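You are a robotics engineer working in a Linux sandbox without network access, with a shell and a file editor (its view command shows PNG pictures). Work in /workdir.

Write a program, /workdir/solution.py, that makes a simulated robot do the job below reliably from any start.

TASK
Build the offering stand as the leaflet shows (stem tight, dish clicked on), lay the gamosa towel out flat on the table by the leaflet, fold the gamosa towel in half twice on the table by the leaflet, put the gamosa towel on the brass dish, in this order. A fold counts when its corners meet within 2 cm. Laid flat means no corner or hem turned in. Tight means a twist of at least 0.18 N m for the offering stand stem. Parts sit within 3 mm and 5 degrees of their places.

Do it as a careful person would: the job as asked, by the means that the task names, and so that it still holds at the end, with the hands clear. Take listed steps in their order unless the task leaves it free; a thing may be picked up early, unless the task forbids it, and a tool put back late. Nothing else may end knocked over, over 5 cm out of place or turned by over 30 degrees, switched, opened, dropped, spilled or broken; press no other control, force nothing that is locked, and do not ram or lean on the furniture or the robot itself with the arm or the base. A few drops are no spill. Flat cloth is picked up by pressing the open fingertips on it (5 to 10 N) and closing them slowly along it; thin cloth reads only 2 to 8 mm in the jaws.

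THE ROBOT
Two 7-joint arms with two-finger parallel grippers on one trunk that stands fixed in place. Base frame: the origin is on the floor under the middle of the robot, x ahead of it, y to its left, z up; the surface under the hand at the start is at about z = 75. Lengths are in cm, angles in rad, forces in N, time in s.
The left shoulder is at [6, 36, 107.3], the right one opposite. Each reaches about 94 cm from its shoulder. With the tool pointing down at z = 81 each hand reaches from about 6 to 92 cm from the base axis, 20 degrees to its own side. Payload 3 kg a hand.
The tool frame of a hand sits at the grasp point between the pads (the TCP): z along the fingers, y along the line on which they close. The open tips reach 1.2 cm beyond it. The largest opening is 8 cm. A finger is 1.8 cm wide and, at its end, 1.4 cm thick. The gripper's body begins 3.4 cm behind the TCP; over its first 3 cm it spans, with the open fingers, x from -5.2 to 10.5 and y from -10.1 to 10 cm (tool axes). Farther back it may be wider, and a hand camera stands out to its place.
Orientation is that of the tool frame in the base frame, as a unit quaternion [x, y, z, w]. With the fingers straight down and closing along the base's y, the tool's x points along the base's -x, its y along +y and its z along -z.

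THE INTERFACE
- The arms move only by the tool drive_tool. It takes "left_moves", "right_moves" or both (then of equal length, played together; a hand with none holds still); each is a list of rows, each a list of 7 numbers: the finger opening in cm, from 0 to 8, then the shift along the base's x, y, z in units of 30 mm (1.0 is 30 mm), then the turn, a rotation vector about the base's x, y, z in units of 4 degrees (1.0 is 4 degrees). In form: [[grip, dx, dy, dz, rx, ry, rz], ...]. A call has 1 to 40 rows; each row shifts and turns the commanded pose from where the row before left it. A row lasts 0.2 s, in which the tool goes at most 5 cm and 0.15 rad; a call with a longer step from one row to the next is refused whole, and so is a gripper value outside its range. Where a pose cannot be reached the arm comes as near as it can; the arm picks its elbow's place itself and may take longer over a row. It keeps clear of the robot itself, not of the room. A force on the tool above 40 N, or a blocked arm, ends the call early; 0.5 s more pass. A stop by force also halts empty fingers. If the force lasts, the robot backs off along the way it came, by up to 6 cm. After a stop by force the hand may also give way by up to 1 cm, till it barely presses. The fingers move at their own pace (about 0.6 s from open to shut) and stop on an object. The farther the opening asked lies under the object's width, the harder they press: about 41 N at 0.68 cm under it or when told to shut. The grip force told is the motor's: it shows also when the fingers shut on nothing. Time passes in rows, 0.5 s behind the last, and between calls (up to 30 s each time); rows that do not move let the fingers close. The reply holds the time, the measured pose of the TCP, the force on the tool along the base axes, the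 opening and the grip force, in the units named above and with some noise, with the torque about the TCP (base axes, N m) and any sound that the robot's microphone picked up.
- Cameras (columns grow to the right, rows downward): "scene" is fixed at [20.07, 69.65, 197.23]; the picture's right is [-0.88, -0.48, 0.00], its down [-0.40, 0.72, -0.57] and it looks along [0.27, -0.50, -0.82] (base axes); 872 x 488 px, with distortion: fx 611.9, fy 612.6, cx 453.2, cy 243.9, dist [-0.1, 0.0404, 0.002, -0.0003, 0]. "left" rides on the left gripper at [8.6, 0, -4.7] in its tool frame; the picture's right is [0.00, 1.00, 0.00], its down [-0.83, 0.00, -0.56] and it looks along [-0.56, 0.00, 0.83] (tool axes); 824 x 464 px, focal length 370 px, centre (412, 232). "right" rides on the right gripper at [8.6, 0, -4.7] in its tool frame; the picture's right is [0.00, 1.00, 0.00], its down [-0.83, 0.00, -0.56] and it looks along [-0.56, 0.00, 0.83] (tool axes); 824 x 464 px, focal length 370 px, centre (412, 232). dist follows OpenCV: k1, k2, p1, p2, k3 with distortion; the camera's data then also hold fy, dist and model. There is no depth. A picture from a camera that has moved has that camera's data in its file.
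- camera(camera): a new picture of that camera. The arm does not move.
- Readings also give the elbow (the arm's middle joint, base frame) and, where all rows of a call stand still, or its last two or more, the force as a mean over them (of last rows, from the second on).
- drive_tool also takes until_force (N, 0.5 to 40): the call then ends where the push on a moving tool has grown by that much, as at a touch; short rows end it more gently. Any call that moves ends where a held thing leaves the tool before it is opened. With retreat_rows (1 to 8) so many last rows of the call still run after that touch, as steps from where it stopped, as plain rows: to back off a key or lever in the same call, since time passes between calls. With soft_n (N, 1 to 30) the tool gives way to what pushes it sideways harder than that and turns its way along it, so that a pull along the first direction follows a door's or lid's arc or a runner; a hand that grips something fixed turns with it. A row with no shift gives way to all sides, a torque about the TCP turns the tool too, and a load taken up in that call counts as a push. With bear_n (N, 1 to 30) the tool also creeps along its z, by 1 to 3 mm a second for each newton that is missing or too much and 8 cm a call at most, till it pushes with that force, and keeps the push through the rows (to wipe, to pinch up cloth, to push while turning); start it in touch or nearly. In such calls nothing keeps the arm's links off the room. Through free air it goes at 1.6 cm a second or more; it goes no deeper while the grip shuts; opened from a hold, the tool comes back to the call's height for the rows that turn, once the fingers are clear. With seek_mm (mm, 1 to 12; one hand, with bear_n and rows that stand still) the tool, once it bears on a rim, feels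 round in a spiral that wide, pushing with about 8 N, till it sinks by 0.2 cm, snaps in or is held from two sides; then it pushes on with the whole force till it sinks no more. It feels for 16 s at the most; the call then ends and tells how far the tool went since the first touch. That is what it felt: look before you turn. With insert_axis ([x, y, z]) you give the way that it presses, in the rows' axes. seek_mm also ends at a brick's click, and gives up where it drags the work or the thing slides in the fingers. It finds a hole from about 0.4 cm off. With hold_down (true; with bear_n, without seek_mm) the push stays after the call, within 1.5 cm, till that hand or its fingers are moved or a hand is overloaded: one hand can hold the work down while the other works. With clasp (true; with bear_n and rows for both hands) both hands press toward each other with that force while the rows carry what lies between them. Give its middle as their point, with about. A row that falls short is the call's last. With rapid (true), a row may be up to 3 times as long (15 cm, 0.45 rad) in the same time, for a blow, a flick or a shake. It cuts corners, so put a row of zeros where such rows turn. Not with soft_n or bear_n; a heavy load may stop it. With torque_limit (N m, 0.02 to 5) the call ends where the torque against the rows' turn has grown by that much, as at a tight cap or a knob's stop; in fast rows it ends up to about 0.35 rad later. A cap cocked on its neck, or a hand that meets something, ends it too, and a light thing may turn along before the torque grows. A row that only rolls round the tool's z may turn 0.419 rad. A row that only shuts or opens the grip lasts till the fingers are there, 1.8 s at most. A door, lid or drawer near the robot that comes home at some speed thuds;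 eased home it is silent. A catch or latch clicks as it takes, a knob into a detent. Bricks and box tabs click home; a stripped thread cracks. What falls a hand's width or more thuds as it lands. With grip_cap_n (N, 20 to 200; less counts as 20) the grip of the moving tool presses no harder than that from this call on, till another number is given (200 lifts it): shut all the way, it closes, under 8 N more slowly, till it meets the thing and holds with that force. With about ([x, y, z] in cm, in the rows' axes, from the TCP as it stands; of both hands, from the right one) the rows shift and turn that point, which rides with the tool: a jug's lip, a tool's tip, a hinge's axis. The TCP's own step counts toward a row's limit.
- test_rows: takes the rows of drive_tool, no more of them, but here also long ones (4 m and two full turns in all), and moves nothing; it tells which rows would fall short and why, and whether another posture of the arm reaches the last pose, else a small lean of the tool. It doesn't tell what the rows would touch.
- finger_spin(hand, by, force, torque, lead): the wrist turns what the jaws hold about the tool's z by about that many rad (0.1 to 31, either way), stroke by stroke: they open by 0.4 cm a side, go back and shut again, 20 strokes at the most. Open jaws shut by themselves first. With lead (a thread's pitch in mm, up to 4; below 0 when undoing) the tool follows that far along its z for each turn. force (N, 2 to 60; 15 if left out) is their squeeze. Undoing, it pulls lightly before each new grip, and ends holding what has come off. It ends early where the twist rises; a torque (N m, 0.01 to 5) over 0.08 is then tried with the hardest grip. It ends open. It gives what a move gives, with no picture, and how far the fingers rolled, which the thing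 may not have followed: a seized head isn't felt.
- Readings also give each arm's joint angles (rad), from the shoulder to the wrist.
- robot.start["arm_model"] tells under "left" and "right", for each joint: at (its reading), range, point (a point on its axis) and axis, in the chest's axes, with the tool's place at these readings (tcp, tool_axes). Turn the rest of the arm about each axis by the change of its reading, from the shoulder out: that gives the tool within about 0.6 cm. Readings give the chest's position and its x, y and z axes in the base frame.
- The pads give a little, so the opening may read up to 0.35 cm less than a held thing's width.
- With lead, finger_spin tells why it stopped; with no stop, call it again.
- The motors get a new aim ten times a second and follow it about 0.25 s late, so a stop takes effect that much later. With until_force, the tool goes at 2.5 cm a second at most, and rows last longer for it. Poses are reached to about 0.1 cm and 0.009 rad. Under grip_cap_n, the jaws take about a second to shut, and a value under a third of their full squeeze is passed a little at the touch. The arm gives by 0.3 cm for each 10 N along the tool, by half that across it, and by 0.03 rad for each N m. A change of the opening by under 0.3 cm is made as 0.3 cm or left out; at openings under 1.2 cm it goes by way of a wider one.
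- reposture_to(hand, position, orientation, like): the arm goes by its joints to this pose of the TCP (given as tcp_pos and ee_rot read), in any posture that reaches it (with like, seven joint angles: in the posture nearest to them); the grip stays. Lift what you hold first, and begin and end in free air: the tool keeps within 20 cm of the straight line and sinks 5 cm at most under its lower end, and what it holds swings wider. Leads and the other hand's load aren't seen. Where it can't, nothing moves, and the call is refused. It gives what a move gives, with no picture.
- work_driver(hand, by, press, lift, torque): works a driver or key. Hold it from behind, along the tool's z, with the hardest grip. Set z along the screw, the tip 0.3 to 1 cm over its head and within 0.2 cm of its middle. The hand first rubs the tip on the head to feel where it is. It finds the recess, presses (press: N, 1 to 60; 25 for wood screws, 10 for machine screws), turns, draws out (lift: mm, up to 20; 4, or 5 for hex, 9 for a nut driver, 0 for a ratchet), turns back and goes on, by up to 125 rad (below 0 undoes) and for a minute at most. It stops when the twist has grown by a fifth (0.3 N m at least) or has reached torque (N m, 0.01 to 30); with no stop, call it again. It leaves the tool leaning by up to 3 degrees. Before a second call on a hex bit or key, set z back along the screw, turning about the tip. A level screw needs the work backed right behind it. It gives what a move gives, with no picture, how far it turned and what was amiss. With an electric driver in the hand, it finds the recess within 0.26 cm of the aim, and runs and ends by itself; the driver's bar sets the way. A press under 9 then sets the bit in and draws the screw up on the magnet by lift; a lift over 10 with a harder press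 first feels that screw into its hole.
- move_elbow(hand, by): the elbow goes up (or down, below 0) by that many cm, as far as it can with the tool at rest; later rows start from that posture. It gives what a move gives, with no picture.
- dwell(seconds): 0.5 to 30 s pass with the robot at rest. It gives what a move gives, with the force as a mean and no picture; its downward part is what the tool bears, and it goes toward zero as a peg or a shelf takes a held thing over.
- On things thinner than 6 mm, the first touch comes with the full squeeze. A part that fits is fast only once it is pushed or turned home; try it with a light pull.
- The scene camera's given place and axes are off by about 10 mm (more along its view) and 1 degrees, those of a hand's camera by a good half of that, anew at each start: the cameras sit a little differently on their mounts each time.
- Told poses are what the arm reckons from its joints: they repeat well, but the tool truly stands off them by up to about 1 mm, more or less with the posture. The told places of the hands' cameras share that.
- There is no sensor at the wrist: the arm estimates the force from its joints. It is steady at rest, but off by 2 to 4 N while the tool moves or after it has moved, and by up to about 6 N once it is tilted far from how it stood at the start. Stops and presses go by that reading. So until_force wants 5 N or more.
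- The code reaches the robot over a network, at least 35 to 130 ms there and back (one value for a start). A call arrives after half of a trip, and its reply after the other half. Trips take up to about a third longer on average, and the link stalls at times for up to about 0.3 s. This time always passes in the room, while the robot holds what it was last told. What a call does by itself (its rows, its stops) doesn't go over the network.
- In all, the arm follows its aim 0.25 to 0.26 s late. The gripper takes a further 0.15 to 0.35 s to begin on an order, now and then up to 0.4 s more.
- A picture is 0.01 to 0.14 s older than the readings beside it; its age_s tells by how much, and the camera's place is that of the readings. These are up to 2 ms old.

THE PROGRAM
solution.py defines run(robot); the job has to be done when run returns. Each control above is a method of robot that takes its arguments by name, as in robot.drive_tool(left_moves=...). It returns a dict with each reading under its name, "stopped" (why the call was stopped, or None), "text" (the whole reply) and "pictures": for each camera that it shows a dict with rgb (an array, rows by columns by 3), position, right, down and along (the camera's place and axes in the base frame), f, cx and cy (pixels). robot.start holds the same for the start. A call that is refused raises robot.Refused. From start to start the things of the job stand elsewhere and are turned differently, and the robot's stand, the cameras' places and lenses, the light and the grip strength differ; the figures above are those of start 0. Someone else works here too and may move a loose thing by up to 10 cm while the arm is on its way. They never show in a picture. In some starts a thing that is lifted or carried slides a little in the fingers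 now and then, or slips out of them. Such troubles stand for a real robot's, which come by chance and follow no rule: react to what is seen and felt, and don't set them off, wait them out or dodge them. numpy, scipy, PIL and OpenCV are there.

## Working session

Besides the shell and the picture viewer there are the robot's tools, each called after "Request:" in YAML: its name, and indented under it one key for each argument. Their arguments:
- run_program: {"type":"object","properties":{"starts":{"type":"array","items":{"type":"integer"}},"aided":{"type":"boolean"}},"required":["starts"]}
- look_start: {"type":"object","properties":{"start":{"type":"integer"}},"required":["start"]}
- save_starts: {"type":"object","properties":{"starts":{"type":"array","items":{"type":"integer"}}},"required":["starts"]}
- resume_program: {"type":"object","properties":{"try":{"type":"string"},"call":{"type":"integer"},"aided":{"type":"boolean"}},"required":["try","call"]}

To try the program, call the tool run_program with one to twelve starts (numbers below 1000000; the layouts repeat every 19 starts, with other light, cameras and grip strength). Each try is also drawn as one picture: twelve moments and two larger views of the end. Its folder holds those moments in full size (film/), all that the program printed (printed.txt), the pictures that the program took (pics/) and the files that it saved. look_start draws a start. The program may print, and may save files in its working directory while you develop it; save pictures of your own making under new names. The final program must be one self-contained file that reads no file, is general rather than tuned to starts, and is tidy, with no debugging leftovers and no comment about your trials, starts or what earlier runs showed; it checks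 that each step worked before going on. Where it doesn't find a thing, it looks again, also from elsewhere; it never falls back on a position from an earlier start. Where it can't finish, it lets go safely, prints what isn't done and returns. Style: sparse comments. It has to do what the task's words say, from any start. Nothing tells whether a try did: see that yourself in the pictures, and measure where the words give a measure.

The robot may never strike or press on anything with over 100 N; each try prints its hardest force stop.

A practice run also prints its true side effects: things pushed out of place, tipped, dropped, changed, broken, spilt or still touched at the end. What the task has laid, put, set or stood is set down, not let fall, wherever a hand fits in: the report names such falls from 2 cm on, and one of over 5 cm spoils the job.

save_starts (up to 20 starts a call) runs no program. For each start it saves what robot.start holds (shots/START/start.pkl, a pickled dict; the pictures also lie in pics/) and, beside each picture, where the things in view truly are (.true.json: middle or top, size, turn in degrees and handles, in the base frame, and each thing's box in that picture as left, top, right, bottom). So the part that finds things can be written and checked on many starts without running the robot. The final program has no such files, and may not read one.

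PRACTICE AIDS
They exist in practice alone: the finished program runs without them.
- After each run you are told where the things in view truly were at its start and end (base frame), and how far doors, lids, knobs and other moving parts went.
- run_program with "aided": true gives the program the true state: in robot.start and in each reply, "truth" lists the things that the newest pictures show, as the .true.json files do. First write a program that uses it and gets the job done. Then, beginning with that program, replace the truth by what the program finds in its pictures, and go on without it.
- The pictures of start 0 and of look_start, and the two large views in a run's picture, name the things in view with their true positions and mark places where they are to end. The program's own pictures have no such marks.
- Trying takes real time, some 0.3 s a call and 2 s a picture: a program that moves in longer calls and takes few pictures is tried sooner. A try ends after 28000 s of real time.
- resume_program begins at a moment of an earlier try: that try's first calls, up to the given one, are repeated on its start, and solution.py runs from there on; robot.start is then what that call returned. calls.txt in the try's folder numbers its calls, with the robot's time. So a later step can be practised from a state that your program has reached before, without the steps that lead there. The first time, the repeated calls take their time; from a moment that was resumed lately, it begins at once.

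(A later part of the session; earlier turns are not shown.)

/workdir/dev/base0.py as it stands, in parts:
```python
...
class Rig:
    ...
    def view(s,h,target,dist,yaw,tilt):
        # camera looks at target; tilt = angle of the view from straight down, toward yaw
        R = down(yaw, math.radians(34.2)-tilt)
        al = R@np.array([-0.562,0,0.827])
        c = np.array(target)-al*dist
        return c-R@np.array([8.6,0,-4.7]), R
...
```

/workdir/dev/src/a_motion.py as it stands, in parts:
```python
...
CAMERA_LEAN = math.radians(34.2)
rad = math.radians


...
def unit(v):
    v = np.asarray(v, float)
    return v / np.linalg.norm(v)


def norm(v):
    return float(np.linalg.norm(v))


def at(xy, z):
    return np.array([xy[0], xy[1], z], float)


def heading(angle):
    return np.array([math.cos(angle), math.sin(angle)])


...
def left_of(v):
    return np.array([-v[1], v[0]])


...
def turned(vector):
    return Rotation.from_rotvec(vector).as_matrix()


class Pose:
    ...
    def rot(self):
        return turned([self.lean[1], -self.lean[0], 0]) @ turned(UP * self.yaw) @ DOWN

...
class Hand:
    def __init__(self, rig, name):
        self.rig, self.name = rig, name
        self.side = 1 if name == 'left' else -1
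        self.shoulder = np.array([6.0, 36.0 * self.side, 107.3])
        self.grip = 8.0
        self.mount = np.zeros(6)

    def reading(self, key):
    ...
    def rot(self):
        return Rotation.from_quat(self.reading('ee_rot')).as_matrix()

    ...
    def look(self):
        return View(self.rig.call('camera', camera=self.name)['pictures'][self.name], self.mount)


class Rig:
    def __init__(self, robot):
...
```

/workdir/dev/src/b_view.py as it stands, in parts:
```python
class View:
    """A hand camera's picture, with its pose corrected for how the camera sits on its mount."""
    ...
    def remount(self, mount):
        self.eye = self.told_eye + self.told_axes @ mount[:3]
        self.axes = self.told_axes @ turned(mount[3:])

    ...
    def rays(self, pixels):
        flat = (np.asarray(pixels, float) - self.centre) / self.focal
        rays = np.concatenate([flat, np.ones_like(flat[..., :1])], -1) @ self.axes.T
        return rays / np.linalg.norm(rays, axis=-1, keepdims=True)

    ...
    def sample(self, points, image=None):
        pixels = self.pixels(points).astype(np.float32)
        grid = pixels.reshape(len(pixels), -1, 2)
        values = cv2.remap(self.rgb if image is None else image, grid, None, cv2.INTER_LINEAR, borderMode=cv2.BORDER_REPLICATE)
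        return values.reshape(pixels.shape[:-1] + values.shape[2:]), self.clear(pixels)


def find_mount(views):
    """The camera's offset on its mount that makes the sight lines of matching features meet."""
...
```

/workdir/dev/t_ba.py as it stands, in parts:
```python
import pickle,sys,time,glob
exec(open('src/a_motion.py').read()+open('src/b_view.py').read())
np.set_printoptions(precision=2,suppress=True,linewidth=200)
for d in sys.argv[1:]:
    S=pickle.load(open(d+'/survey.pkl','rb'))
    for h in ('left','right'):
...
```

View /workdir/tmp/a.png

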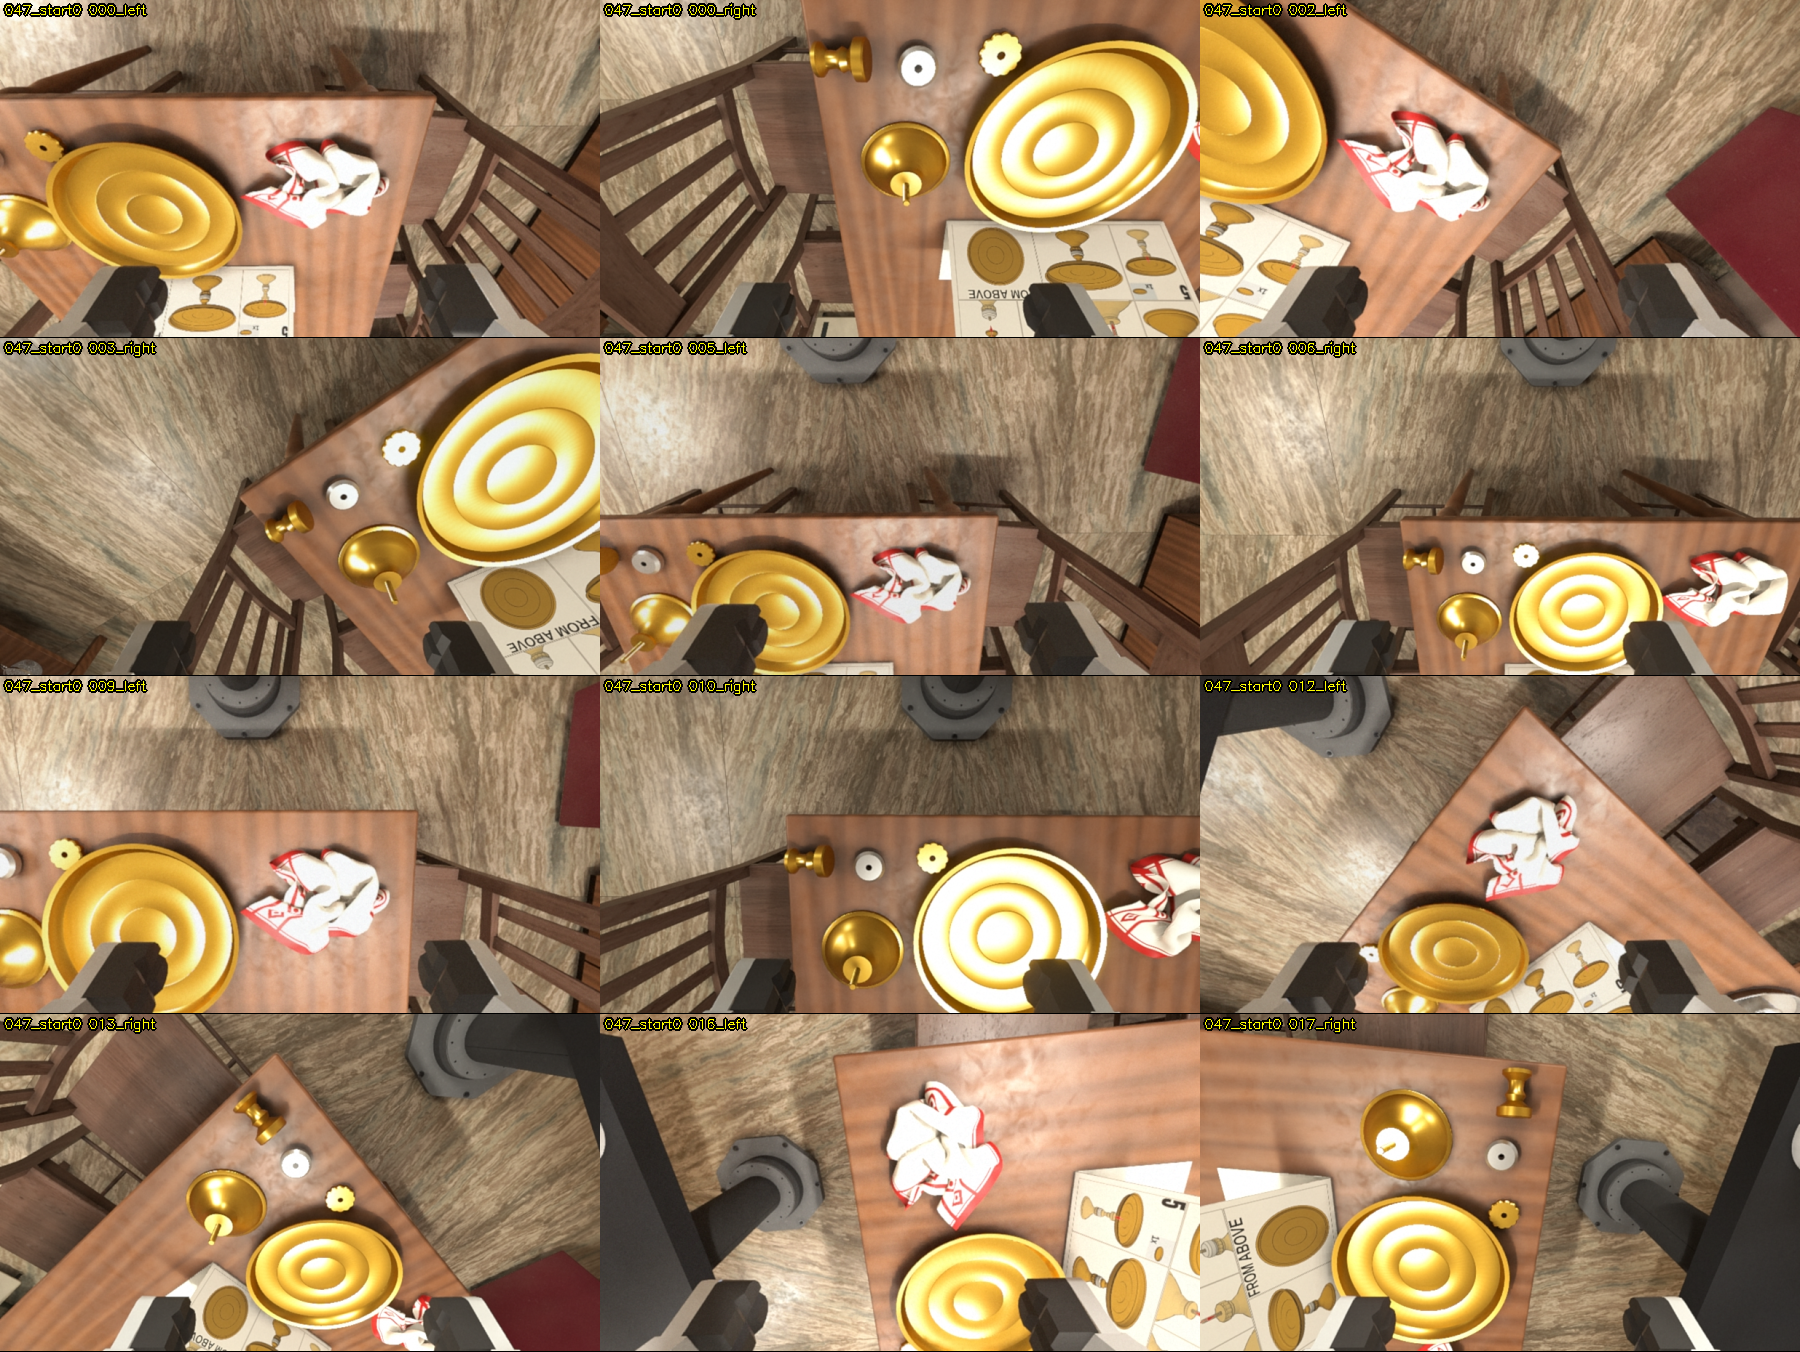

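```bash
cd /workdir; python3 -c "
import cv2,numpy as np,glob
rows=[]
for s,h in ((0,'left'),(0,'right'),(9,'left'),(11,'right')):
    fs=sorted(glob.glob(f'runs/047_start{s}/pics/*{h}.png'))
    ims=np.array([cv2.imread(f)[330:464,60:770] for f in fs]).astype(np.float32)
    rows.append(np.median(ims,0).astype(np.uint8))
a=np.vstack(rows); cv2.imwrite('tmp/a.png',cv2.resize(a,None,fx=2.4,fy=2.4,interpolation=cv2.INTER_CUBIC))
"
```

```text
(no output)
```

View /workdir/tmp/a.png

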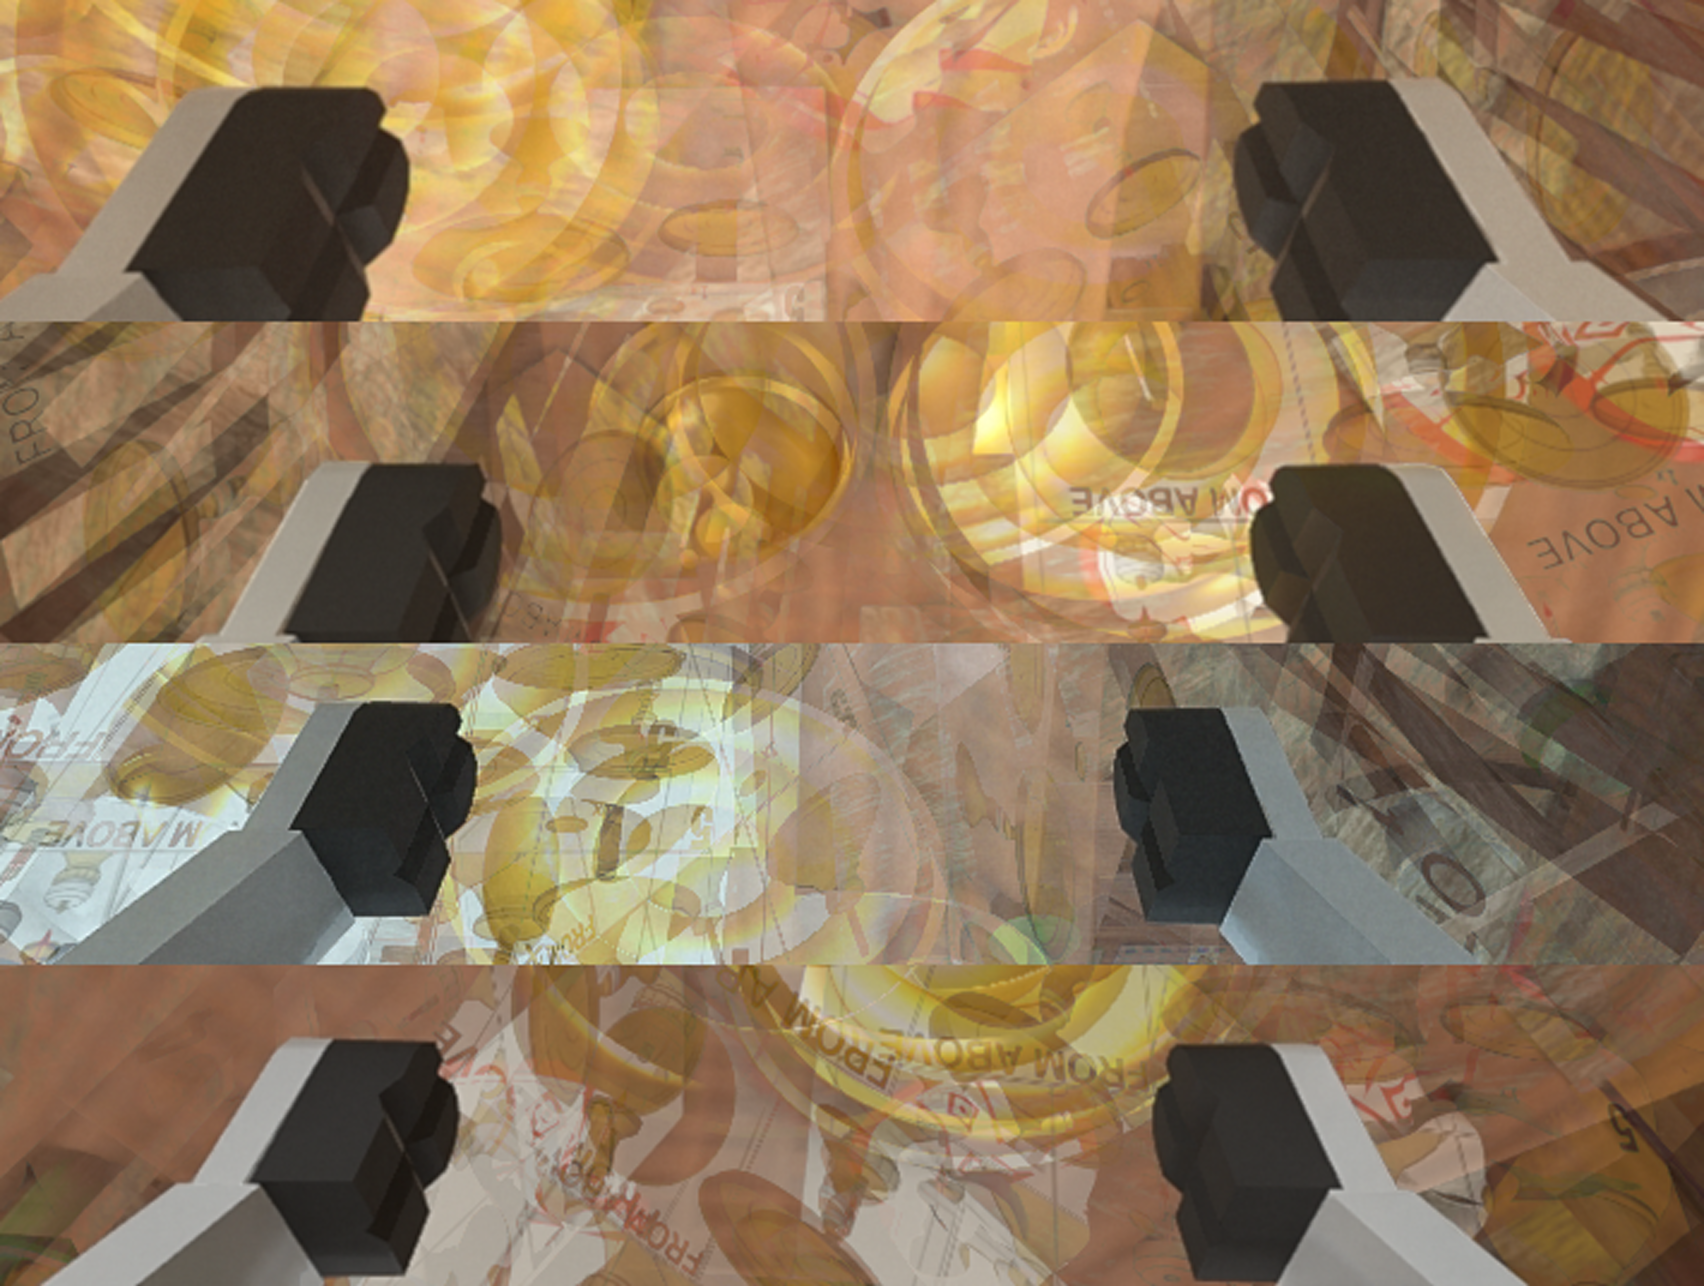

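```bash
cd /workdir/dev; cat > t_fing.py <<'EOF'
import pickle,sys,time,glob
exec(open('src/a_motion.py').read()+open('src/b_view.py').read())
np.set_printoptions(precision=2,suppress=True,linewidth=200)
def pad_corners(views):
    stack=np.array([view.rgb.max(2) for view in views],np.float32)
    bright=cv2.GaussianBlur(stack.max(0),(0,0),0.8); mean=stack.mean(0)
    dark=bright<1.5*np.percentile(bright[340:],6)+12
    dark[:300]=False
    dark=cv2.morphologyEx(dark.astype(np.uint8),cv2.MORPH_OPEN,np.ones((9,9),np.uint8))
    count,labels,stats,middles=cv2.connectedComponentsWithStats(dark)
    out=[]
    for side in (-1,1):
        k=max((i for i in range(1,count) if (middles[i][0]-412)*side>0),key=lambda i:stats[i,4])
        rows,cols=np.nonzero(labels==k); top=int(np.percentile(rows,2))
        def edge(profile):
            slope=np.maximum(np.diff(profile),0); i=slope.argmax(); lo=max(i-2,0); w=slope[lo:i+3]
            return (w*(np.arange(len(w))+lo+.5)).sum()/w.sum()
        vs=np.arange(top+8,top+38); us=[]
        for v in vs:
            u=side*(side*cols[rows==v]).max()
            us.append(u+side*(edge(mean[v,u+side*np.arange(-5,7)])-5))
        line=np.polyfit(vs,us,1)
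        cs=int(np.polyval(line,top))-side*np.arange(10,28)
        v=np.median([top+4-edge(mean[top+4-np.arange(14),c]) for c in cs])
        out.append([np.polyval(line,v),v,line[0],np.std(us-np.polyval(line,vs))])
    return np.array(out),dark
if __name__=='__main__':
  ims=[]
  for d in sys.argv[1:]:
    S=pickle.load(open(d+'/survey.pkl','rb'))
    for h in ('left','right'):
        V=[View(s['pic'],np.zeros(6)) for s in S if s['hand']==h]
        c,dark=pad_corners(V); m,n=find_mount(V)
        s=[s for s in S if s['hand']==h][0]; v=V[0]; v.remount(m)
        r=v.rays(c[:,:2])@s['rot']; e=(v.eye-s['pos'])@s['rot']
        p=e+r*((0.9-e[0])/r[:,:1])
        print(d[-10:],h,c.ravel(),p.ravel(),m[:3])
        a=np.mean([x.rgb for x in V],0).astype(np.uint8)[...,::-1].copy(); a[...,0][dark>0]=120
        for q in c: cv2.circle(a,(int(q[0]*16),int(q[1]*16)),40,(0,0,255),1,cv2.LINE_AA,4)
        ims.append(a[320:])
  cv2.imwrite('../tmp/a.png',np.vstack([np.hstack(ims[i:i+2]) for i in range(0,len(ims),2)]))
EOF
python3 t_fing.py ../runs/047_start*
```

```text
047_start0 left [161.56 365.87  -0.66   0.04 638.87 363.17   0.62   0.18] [ 0.9  -5.11  0.59  0.9   5.07  0.53] [0.21 0.6  0.89]
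047_start0 right [212.28 388.73  -0.51   0.14 639.5  388.94   0.57   0.06] [ 0.9  -4.94  0.62  0.9   5.04  0.68] [-0.26 -0.19  0.2 ]
47_start11 left [231.06 332.87  -0.52   0.08 586.56 333.56   0.49   0.07] [ 0.9  -4.94  0.78  0.9   4.92  0.74] [ 0.07  0.45 -1.4 ]
47_start11 right [197.24 360.84  -0.59   0.05 590.54 362.39   0.47   0.08] [ 0.9  -4.6   0.89  0.9   5.09  0.91] [ 0.62  0.07 -0.16]
47_start13 left [186.02 389.68  -0.56   0.08 628.96 392.66   0.52   0.1 ] [ 0.9  -4.98  0.66  0.9   4.97  0.6 ] [ 0.1  -0.3   0.54]
47_start13 right [210.57 383.83  -0.52   0.09 646.92 383.66   0.59   0.15] [ 0.9  -4.79  0.88  0.9   5.02  0.95] [-0.3  -0.29  0.62]
047_start9 left [209.29 354.08  -0.56   0.08 568.66 356.67   0.4    0.12] [ 0.9  -4.79  0.36  0.9   5.01  0.29] [ 0.71  0.09 -1.5 ]
047_start9 right [201.63 380.64  -0.53   0.12 613.95 381.98   0.5    0.04] [ 0.9  -4.77  0.76  0.9   5.12  0.78] [ 0.14 -0.44  0.05]
```

View /workdir/tmp/a.png

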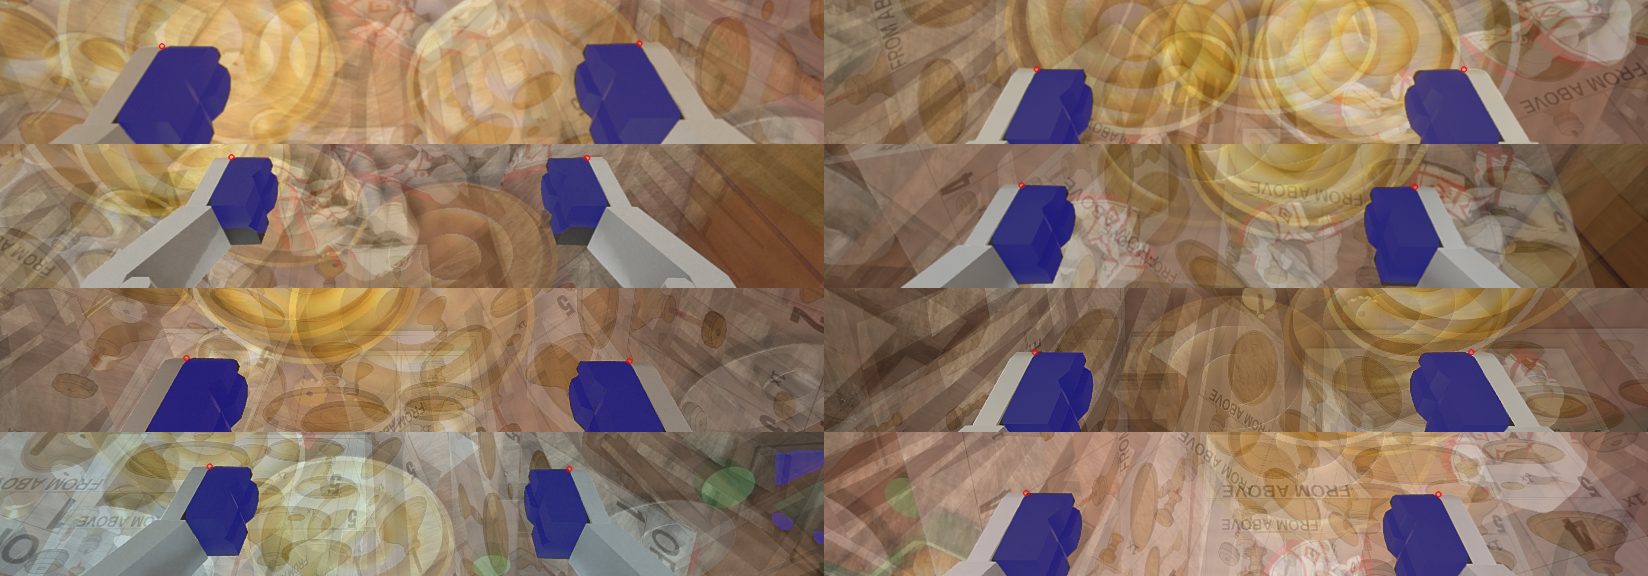

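```bash
cd /workdir/dev
cat > t_col.py <<'EOF'
import pickle,sys,time,glob,json
exec(open('src/a_motion.py').read()+open('src/b_view.py').read())
np.set_printoptions(precision=2,suppress=True,linewidth=200)
ims=[]
for s in range(19):
    st=pickle.load(open(f'../shots/{s}/start.pkl','rb'))
    T=json.load(open(glob.glob(f'../shots/{s}/pics/*scene.true.json')[0]))
    T=T if isinstance(T,list) else T.get('things',T)
    tb=[t for t in T if t['name'].startswith('table by')][0]
    o=np.array(tb['top'][:2]); a=rad(tb['yaw']+90); ex=heading(a); ey=left_of(ex)
    for h in ('left','right'):
        v=View(st['pictures'][h],np.zeros(6))
        X,Y=np.meshgrid(np.arange(-21,15,.5),np.arange(-41,41,.5))
        P=np.dstack([o+X[...,None]*ex+Y[...,None]*ey,np.full(X.shape,75.)])
        c,ok=v.sample(P); c=c[ok].astype(float)+4
        gr=np.log(c[:,1]/c[:,0]); bg=np.log(c[:,2]/c[:,1])
        H,e0,e1=np.histogram2d(gr,bg,[np.arange(-.7,-.05,.01),np.arange(-.6,.3,.01)]); H=cv2.GaussianBlur(H,(0,0),2)
        i,j=np.unravel_index(H.argmax(),H.shape); m=(abs(gr-e0[i])<.04)&(abs(bg-e1[j])<.04)
        print(s,h[0],ok.sum(),'%.2f %.2f'%(e0[i],e1[j]),np.median(c[m],0).astype(int),end=' | ')
        ims.append(cv2.resize(v.rgb[...,::-1],(330,186),interpolation=cv2.INTER_AREA))
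    print()
ims+= [ims[0]*0]*4
cv2.imwrite('../tmp/a.png',np.vstack([np.hstack(ims[i:i+6]) for i in range(0,42,6)]))
EOF
python3 t_col.py
```

```text
0 l 9280 -0.30 -0.25 [207 153 120] | 0 r 8288 -0.33 -0.29 [166 120  90] | 
1 l 10776 -0.29 -0.25 [167 125  97] | 1 r 7721 -0.38 -0.30 [174 119  88] | 
2 l 5174 -0.26 -0.20 [193 150 122] | 2 r 6844 -0.40 -0.36 [183 124  87] | 
3 l 10588 -0.28 -0.24 [179 136 108] | 3 r 9519 -0.33 -0.26 [161 116  89] | 
4 l 9074 -0.30 -0.22 [161 120  97] | 4 r 10026 -0.30 -0.31 [138 102  75] | 
5 l 10734 -0.33 -0.29 [169 121  91] | 5 r 6830 -0.38 -0.34 [128  87  62] | 
6 l 7359 -0.25 -0.18 [210 163 136] | 6 r 7758 -0.34 -0.27 [156 111  85] | 
7 l 10836 -0.33 -0.23 [174 126 100] | 7 r 3402 -0.33 -0.19 [149 108  90] | 
8 l 3118 -0.25 -0.13 [190 148 130] | 8 r 4964 -0.33 -0.23 [163 117  94] | 
9 l 2844 -0.07 -0.07 [162 150 140] | 9 r 2884 -0.24 -0.11 [240 188 168] | 
10 l 4917 -0.19 -0.14 [186 154 134] | 10 r 5710 -0.34 -0.27 [169 120  92] | 
11 l 7592 -0.27 -0.19 [156 119  99] | 11 r 6196 -0.37 -0.29 [139  97  72] | 
12 l 7574 -0.27 -0.24 [188 144 113] | 12 r 8608 -0.36 -0.36 [207 144 101] | 
13 l 6905 -0.31 -0.19 [147 109  90] | 13 r 4615 -0.33 -0.24 [138  99  79] | 
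14 l 8003 -0.35 -0.27 [186 132 102] | 14 r 6493 -0.36 -0.29 [150 104  78] | 
15 l 5407 -0.15 -0.13 [191 165 146] | 15 r 5179 -0.42 -0.33 [177 117  84] | 
16 l 8675 -0.28 -0.21 [151 114  92] | 16 r 6288 -0.28 -0.21 [149 112  91] | 
17 l 8922 -0.27 -0.21 [169 130 105] | 17 r 6398 -0.37 -0.26 [134  93  72] | 
18 l 8484 -0.25 -0.24 [144 113  88] | 18 r 6457 -0.32 -0.27 [127  92  71] | 
```

View /workdir/tmp/a.png

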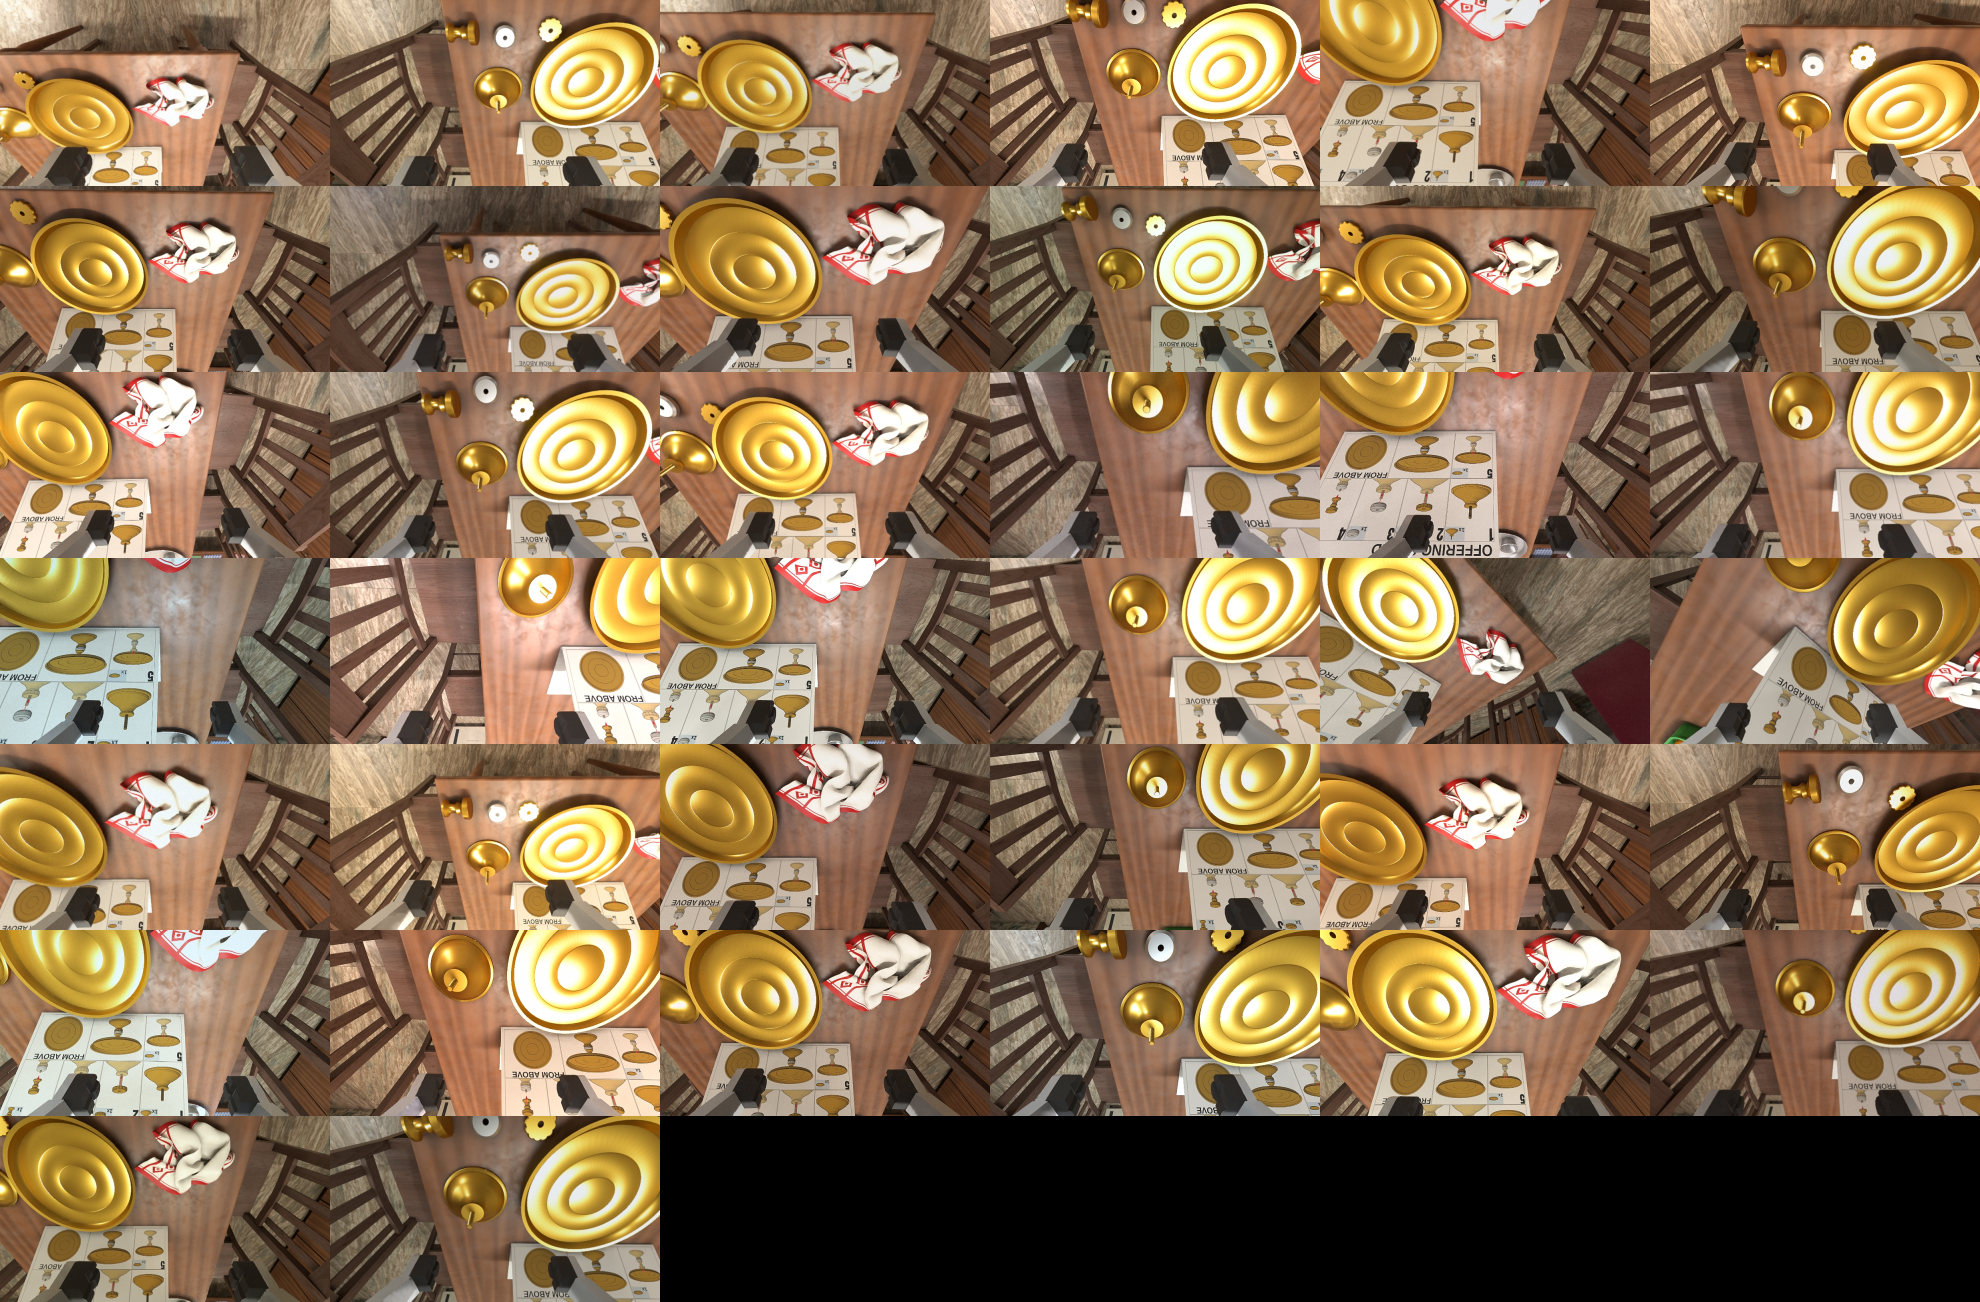

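```bash
cd /workdir/dev; cat > src/b_view.py <<'EOF'


class View:
    """A hand camera's picture, with its pose corrected for how the camera sits on its mount."""

    def __init__(self, picture, mount, balance):
        self.raw = np.ascontiguousarray(picture['rgb'], np.uint8)
        self.told_eye = np.array(picture['position'], float)
        self.told_axes = np.array([picture[key] for key in ('right', 'down', 'along')], float).T
        self.focal, self.centre = picture['f'], np.array([picture['cx'], picture['cy']]) - 0.5
        self.remount(mount)
        self.rebalance(balance)

    def remount(self, mount):
        self.eye = self.told_eye + self.told_axes @ mount[:3]
        self.axes = self.told_axes @ turned(mount[3:])

    def rebalance(self, balance):
        self.rgb = cv2.GaussianBlur(np.minimum(self.raw * balance, 255).astype(np.float32), (0, 0), 0.6)

    def pixels(self, points):
        local = (np.asarray(points, float) - self.eye) @ self.axes
        return local[..., :2] / np.maximum(local[..., 2:], 1e-3) * self.focal + self.centre

    def rays(self, pixels):
        flat = (np.asarray(pixels, float) - self.centre) / self.focal
        rays = np.concatenate([flat, np.ones_like(flat[..., :1])], -1) @ self.axes.T
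        return rays / np.linalg.norm(rays, axis=-1, keepdims=True)

    def clear(self, pixels, floor=FINGER_ROW):
        """Whether pixels lie in the picture and above the band that the fingers travel in."""
        u, v = pixels[..., 0], pixels[..., 1]
        height, width = self.raw.shape[:2]
        return (u > 2) & (u < width - 3) & (v > 2) & (v < min(floor, height - 3))

    def sample(self, points, floor=FINGER_ROW):
        pixels = self.pixels(points).astype(np.float32)
        colours = cv2.remap(self.rgb, pixels.reshape(len(pixels), -1, 2), None, cv2.INTER_LINEAR,
                            borderMode=cv2.BORDER_REPLICATE)
        return colours.reshape(pixels.shape[:-1] + (3,)), self.clear(pixels, floor)


def steepest_rise(profile):
    rise = np.maximum(np.diff(profile), 0)
    first = max(rise.argmax() - 2, 0)
    weights = rise[first:first + 5] + 1e-6
    return first + 0.5 + weights @ np.arange(len(weights)) / weights.sum()


def find_pads(views):
    """The outer tip corners of the two open pads in the picture, and the colour of the grey fingers beside them."""
    stack = np.array([view.raw for view in views])
    colour, brightest = stack.mean(0), cv2.GaussianBlur(stack.max((0, 3)).astype(np.float32), (0, 0), 0.8)
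    grey = colour.max(2)
    dark = (brightest < 1.5 * np.percentile(brightest[340:], 6) + 12).astype(np.uint8)
    dark[:280] = 0
    count, labels, stats, middles = cv2.connectedComponentsWithStats(cv2.morphologyEx(dark, cv2.MORPH_OPEN, np.ones((9, 9))))
    corners, greys = [], []
    for side in (-1, 1):
        pad = max(range(1, count), key=lambda i: stats[i, 4] * ((middles[i, 0] - views[0].centre[0]) * side > 0))
        rows, columns = np.nonzero(labels == pad)
        top = int(np.percentile(rows, 2))
        lines = np.arange(top + 8, min(top + 38, rows.max()))
        rough = [side * (side * columns[rows == v]).max() for v in lines]
        edge = np.polyfit(lines, [u + side * (steepest_rise(grey[v, u + side * np.arange(-5, 7)]) - 5)
                                  for u, v in zip(rough, lines)], 1)
        tip = np.median([top + 4 - steepest_rise(grey[top + 4 - np.arange(14), int(np.polyval(edge, top)) - side * i])
                         for i in range(10, 28)])
        corners.append([np.polyval(edge, tip), tip])
        greys += [colour[v, u + side * 9] for u, v in zip(rough, lines)]
    return np.array(corners), np.median(greys, 0)


def match_features(views):
    sift = cv2.SIFT_create(2500, contrastThreshold=0.02)
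    features, pairs = [], []
    for view in views:
        points, looks = sift.detectAndCompute(cv2.cvtColor(view.raw[:FINGER_ROW], cv2.COLOR_RGB2GRAY), None)
        features.append((view, np.array([point.pt for point in points]) - 0.25, looks))
    for (a, pixels_a, looks_a), (b, pixels_b, looks_b) in itertools.combinations(features, 2):
        good = [(best.queryIdx, best.trainIdx) for best, second in cv2.BFMatcher().knnMatch(looks_a, looks_b, k=2)
                if best.distance < 0.8 * second.distance]
        if good and norm(a.told_eye - b.told_eye) > 2:
            first, second = np.array(good).T
            pairs.append((a, b, pixels_a[first], pixels_b[second]))
    return pairs


def calibrate(views, pos, rot):
    """A camera's offset on its mount and its white balance; the TCP stood at pos and rot for the last view.

    The offset puts the pads where they are seen and makes the sight lines of matching features meet.
    """
    corners, grey = find_pads(views)
    pads = pos + (PAD_CORNER * [[1, -1, 1], [1, 1, 1]]) @ rot.T
    pairs = match_features(views)

    def misses(mount):
        for view in views:
            view.remount(mount)
        out = []
        for a, b, pixels_a, pixels_b in pairs:
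            base, ray_a, ray_b = unit(b.eye - a.eye), a.rays(pixels_a), b.rays(pixels_b)
            plane_a, plane_b = np.cross(base, ray_a), np.cross(base, ray_b)
            out.append((plane_a * ray_b).sum(1) * a.focal / np.sqrt((plane_a ** 2 + plane_b ** 2).sum(1)))
        return np.concatenate(out)

    def costs(mount):
        seen = misses(mount)[keep] / noise
        return np.concatenate([np.arcsinh(seen) * math.sqrt(60 / max(len(seen), 60)),
                               (views[-1].pixels(pads) - corners).ravel() / 0.7, mount / usual])

    mount, usual = np.zeros(6), np.array([0.5, 0.5, 1.0, 0.01, 0.01, 0.01])
    for gate, noise in ((0, 1.0), (12, 2.0), (4, 0.8), (1.5, 0.4)):
        keep = abs(misses(mount)) < gate
        mount = least_squares(costs, mount, x_scale=usual).x
    balance = grey.max() / grey
    for view in views:
        view.remount(mount)
        view.rebalance(balance)
    return mount, balance
EOF
python3 - <<'EOF'
import re
p='/workdir/dev/src/a_motion.py'; s=open(p).read()
s=s.replace("rad = math.radians\n","PAD_CORNER = np.array([0.9, 4.95, 0.75])\nFINGER_ROW = 320\nrad = math.radians\n")
s=s.replace("        self.mount = np.zeros(6)\n","        self.mount, self.balance = np.zeros(6), np.ones(3)\n").replace("self.mount)\n\n\nclass Rig","self.mount, self.balance)\n\n\nclass Rig")
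open(p,'w').write(s)
EOF
cat > t_cal.py <<'EOF'
import pickle,sys,time,glob
exec(open('src/a_motion.py').read()+open('src/b_view.py').read())
np.set_printoptions(precision=2,suppress=True,linewidth=200)
def circle(view,c,r,z,reach=.45):
    th=np.linspace(0,math.tau,60,endpoint=False); D=np.stack([np.cos(th),np.sin(th),0*th],-1)
    px=norm(view.eye-at(c,z))/view.focal
    for span,st in ((reach,.05),(.08,.01)):
        g=np.arange(-span,span+1e-6,st); C=np.stack(np.meshgrid(g,g),-1).reshape(-1,2)+c
        P=np.c_[C,np.full(len(C),z)][:,None]
        a,ok=view.sample(P+D*(r-.7*px)); b,_=view.sample(P+D*(r+.7*px))
        s=(np.tanh(np.linalg.norm(np.log(a+8)-np.log(b+8),axis=-1)/.6)*ok).mean(1)
        c=C[s.argmax()]
    return c,s.max(),ok.mean()
out=[]
for d in sys.argv[1:]:
    S=pickle.load(open(d+'/survey.pkl','rb'))
    for h in ('left','right'):
        Sh=[s for s in S if s['hand']==h]
        V=[View(s['pic'],np.zeros(6),np.ones(3)) for s in Sh]
        m,bal=calibrate(V,Sh[-1]['pos'],Sh[-1]['rot'])
        T={t['name']:t for s in S for t in s['truth'] if 'centre' in t}
        print(d[-10:],h,m[:3],np.degrees(m[3:]),bal)
        obs=[]
        for nm,r,z in (('petal ring',.52,76.2),('silver collar',.52,77),('offering stand foot',2.3,81.4),('brass dish',16,78.5)):
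            E=[]
            for v in V:
                t=np.array(T[nm]['centre'][:2]); c,s,ok=circle(v,t,r,z)
                if ok>.7 and s>.3: E.append(c-t); obs.append((v,at(t,z),v.pixels(at(c,z))))
            if E: print('    ',nm[:12],len(E),'mean',np.mean(E,0),'sd',np.std(E,0))
        corners,_=find_pads(V)
        def f(mm):
            for v in V: v.remount(mm)
            return np.concatenate([(v.pixels(p)-q) for v,p,q in obs]+[(mm[3:]-m[3:])/.001])
        mm=least_squares(f,m,loss='soft_l1').x; f(mm)
        v=V[-1]; s=Sh[-1]; r=v.rays(corners)@s['rot']; e=(v.eye-s['pos'])@s['rot']; p=e+r*((0.9-e[0])/r[:,:1])
        print('   truth-based',mm[:3]-m[:3],p.ravel()); out.append(p.ravel())
print(np.median(out,0))
EOF
python3 t_cal.py ../runs/047_start*
```

```text
047_start0 left [0.3  0.51 1.23] [0.4  0.12 0.24] [1.   1.1  1.28]
     petal ring 2 mean [ 0.16 -0.44] sd [0.05 0.06]
     silver colla 1 mean [ 0.21 -0.53] sd [0. 0.]
   truth-based [ 0.21 -0.12  0.24] [ 0.9  -4.71  0.99  0.9   5.14  0.99]
047_start0 right [-0.47 -0.33  0.22] [ 0.64 -0.1  -0.17] [1.   1.04 1.14]
     petal ring 5 mean [-0.03  0.03] sd [0.05 0.09]
     silver colla 5 mean [-0.03 -0.01] sd [0.05 0.08]
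     offering sta 2 mean [ 0.05 -0.03] sd [0.05 0.06]
   truth-based [ 0.04 -0.    0.04] [ 0.9  -4.9   0.77  0.9   4.97  0.77]
47_start11 left [ 0.16  0.54 -1.37] [ 0.35 -0.22  0.  ] [1.   1.02 1.07]
     petal ring 2 mean [-0.01 -0.23] sd [0.04 0.03]
     silver colla 3 mean [-0.04 -0.33] sd [0.05 0.11]
   truth-based [-0.05 -0.1   0.36] [ 0.9  -4.93  1.01  0.9   4.82  1.  ]
47_start11 right [ 0.56 -0.01 -0.54] [ 0.45 -0.2  -0.21] [1.   1.   1.02]
     petal ring 4 mean [0.02 0.03] sd [0.05 0.04]
     silver colla 4 mean [0.02 0.06] sd [0.05 0.05]
     offering sta 5 mean [ 0.   -0.08] sd [0.05 0.05]
     brass dish 1 mean [-0.53  0.53] sd [0. 0.]
   truth-based [ 0.02 -0.06  0.19] [ 0.9  -4.89  0.9   0.9   4.93  0.89]
47_start13 left [ 0.09 -0.22  0.66] [ 0.23 -0.19 -0.17] [1.   1.1  1.21]
     petal ring 3 mean [ 0.08 -0.24] sd [0.06 0.06]
     silver colla 2 mean [ 0.07 -0.23] sd [0.07 0.  ]
     offering sta 1 mean [ 0.2  -0.33] sd [0. 0.]
     brass dish 1 mean [-0.2   0.16] sd [0. 0.]
   truth-based [-0.16 -0.15  0.43] [ 0.9  -5.04  1.11  0.9   4.71  1.1 ]
47_start13 right [-0.21 -0.11  0.37] [ 0.29 -0.36  0.03] [1.   1.03 1.1 ]
     petal ring 3 mean [0.11 0.18] sd [0.09 0.05]
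     silver colla 4 mean [0.   0.18] sd [0.13 0.04]
     offering sta 4 mean [0.2  0.15] sd [0.13 0.04]
     brass dish 1 mean [-0.09  0.53] sd [0. 0.]
   truth-based [-0.07 -0.19  0.26] [ 0.9  -5.03  1.08  0.9   4.89  1.07]
047_start9 left [ 0.71 -0.09 -1.28] [ 0.25 -0.34 -0.16] [1.06 1.   1.01]
     petal ring 2 mean [-0.35  0.02] sd [0.07 0.02]
     brass dish 2 mean [-0.07 -0.05] sd [0.42 0.25]
   truth-based [-0.05  0.29  0.13] [ 0.9  -4.81  0.47  0.9   4.73  0.44]
047_start9 right [ 0.21 -0.47 -0.03] [-0.68 -0.09 -0.24] [1.   1.07 1.08]
     petal ring 4 mean [0.05 0.33] sd [0.05 0.05]
     silver colla 5 mean [0.07 0.24] sd [0.04 0.04]
     offering sta 5 mean [0.12 0.18] sd [0.05 0.05]
     brass dish 3 mean [-0.28  0.05] sd [0.22 0.43]
   truth-based [-0.15 -0.11 -0.16] [ 0.9  -5.2   0.79  0.9   4.93  0.81]
[ 0.9  -4.92  0.94  0.9   4.91  0.94]
```

```bash
cd /workdir/dev; sed -i 's/PAD_CORNER = np.array(\[0.9, 4.95, 0.75\])/PAD_CORNER = np.array([0.9, 4.92, 0.92])/' src/a_motion.py; python3 t_cal.py ../runs/047_start* | grep -v "brass dish"; python3 -c "
import pickle
for s in (0,9,11,13):
    st=pickle.load(open(f'../shots/{s}/start.pkl','rb')); print(st['chest position'],st['chest axes'])
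"
```

```text
047_start0 left [0.3  0.42 1.42] [0.39 0.12 0.23] [1.   1.1  1.28]
     petal ring 2 mean [ 0.07 -0.28] sd [0.04 0.07]
     silver colla 1 mean [ 0.1  -0.43] sd [0. 0.]
   truth-based [ 0.05 -0.03  0.29] [ 0.9  -4.77  1.08  0.9   4.87  1.08]
047_start0 right [-0.47 -0.41  0.41] [ 0.63 -0.09 -0.16] [1.   1.04 1.14]
     petal ring 5 mean [-0.08 -0.03] sd [0.06 0.06]
     silver colla 5 mean [-0.1  -0.02] sd [0.06 0.06]
     offering sta 2 mean [-0.04 -0.07] sd [0.01 0.06]
   truth-based [ 0.04  0.07 -0.13] [ 0.9  -4.9   0.79  0.9   4.97  0.78]
47_start11 left [ 0.16  0.46 -1.17] [ 0.33 -0.21 -0.01] [1.   1.02 1.07]
     petal ring 2 mean [-0.03 -0.08] sd [0.01 0.02]
     silver colla 3 mean [ 0.01 -0.13] sd [0.02 0.08]
   truth-based [-0.05 -0.05  0.16] [ 0.9  -4.95  1.04  0.9   4.83  1.03]
47_start11 right [ 0.55 -0.09 -0.34] [ 0.43 -0.18 -0.2 ] [1.   1.   1.02]
     petal ring 4 mean [ 0.03 -0.04] sd [0.01 0.02]
     silver colla 4 mean [0.07 0.02] sd [0.   0.02]
     offering sta 5 mean [ 0.   -0.05] sd [0.02 0.03]
   truth-based [ 0.01 -0.02  0.  ] [ 0.9  -4.92  0.94  0.9   4.94  0.94]
47_start13 left [ 0.09 -0.3   0.85] [ 0.22 -0.19 -0.17] [1.   1.1  1.21]
     petal ring 3 mean [ 0.08 -0.09] sd [0.03 0.01]
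     silver colla 2 mean [ 0.04 -0.07] sd [0.05 0.  ]
     offering sta 1 mean [ 0.11 -0.13] sd [0. 0.]
   truth-based [-0.11 -0.07  0.19] [ 0.9  -5.    1.09  0.9   4.78  1.08]
47_start13 right [-0.21 -0.18  0.57] [ 0.29 -0.35  0.03] [1.   1.03 1.1 ]
     petal ring 3 mean [0.11 0.09] sd [0.06 0.02]
     silver colla 4 mean [0.03 0.12] sd [0.08 0.02]
     offering sta 4 mean [0.15 0.09] sd [0.09 0.02]
   truth-based [-0.08 -0.11 -0.01] [ 0.9  -5.06  1.04  0.9   4.91  1.03]
047_start9 left [ 0.71 -0.16 -1.08] [ 0.26 -0.33 -0.14] [1.06 1.   1.01]
     petal ring 2 mean [-0.36  0.23] sd [0.05 0.02]
   truth-based [-0.24  0.38  0.06] [ 0.9  -4.94  0.51  0.9   4.5   0.47]
047_start9 right [ 0.21 -0.55  0.17] [-0.69 -0.1  -0.24] [1.   1.07 1.08]
     petal ring 4 mean [0.11 0.29] sd [0.03 0.02]
     silver colla 5 mean [0.14 0.25] sd [0.03 0.02]
     offering sta 5 mean [0.11 0.21] sd [0.02 0.03]
   truth-based [-0.14 -0.03 -0.38] [ 0.9  -5.2   0.77  0.9   4.94  0.79]
[ 0.9  -4.95  0.99  0.9   4.89  0.99]
[-0.01, 0.02, 107.3] [[1.0, 0.0004, 0.0], [-0.0004, 1.0, 0.0], [0.0, 0.0, 1.0]]
[0.01, 0.01, 107.3] [[1.0, 0.0004, 0.0], [-0.0004, 1.0, 0.0], [0.0, 0.0, 1.0]]
[0.0, 0.01, 107.29] [[1.0, -0.0002, 0.0], [0.0002, 1.0, 0.0], [0.0, 0.0, 1.0]]
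[-0.0, -0.01, 107.29] [[1.0, 0.0004, 0.0], [-0.0004, 1.0, 0.0], [0.0, 0.0, 1.0]]
```

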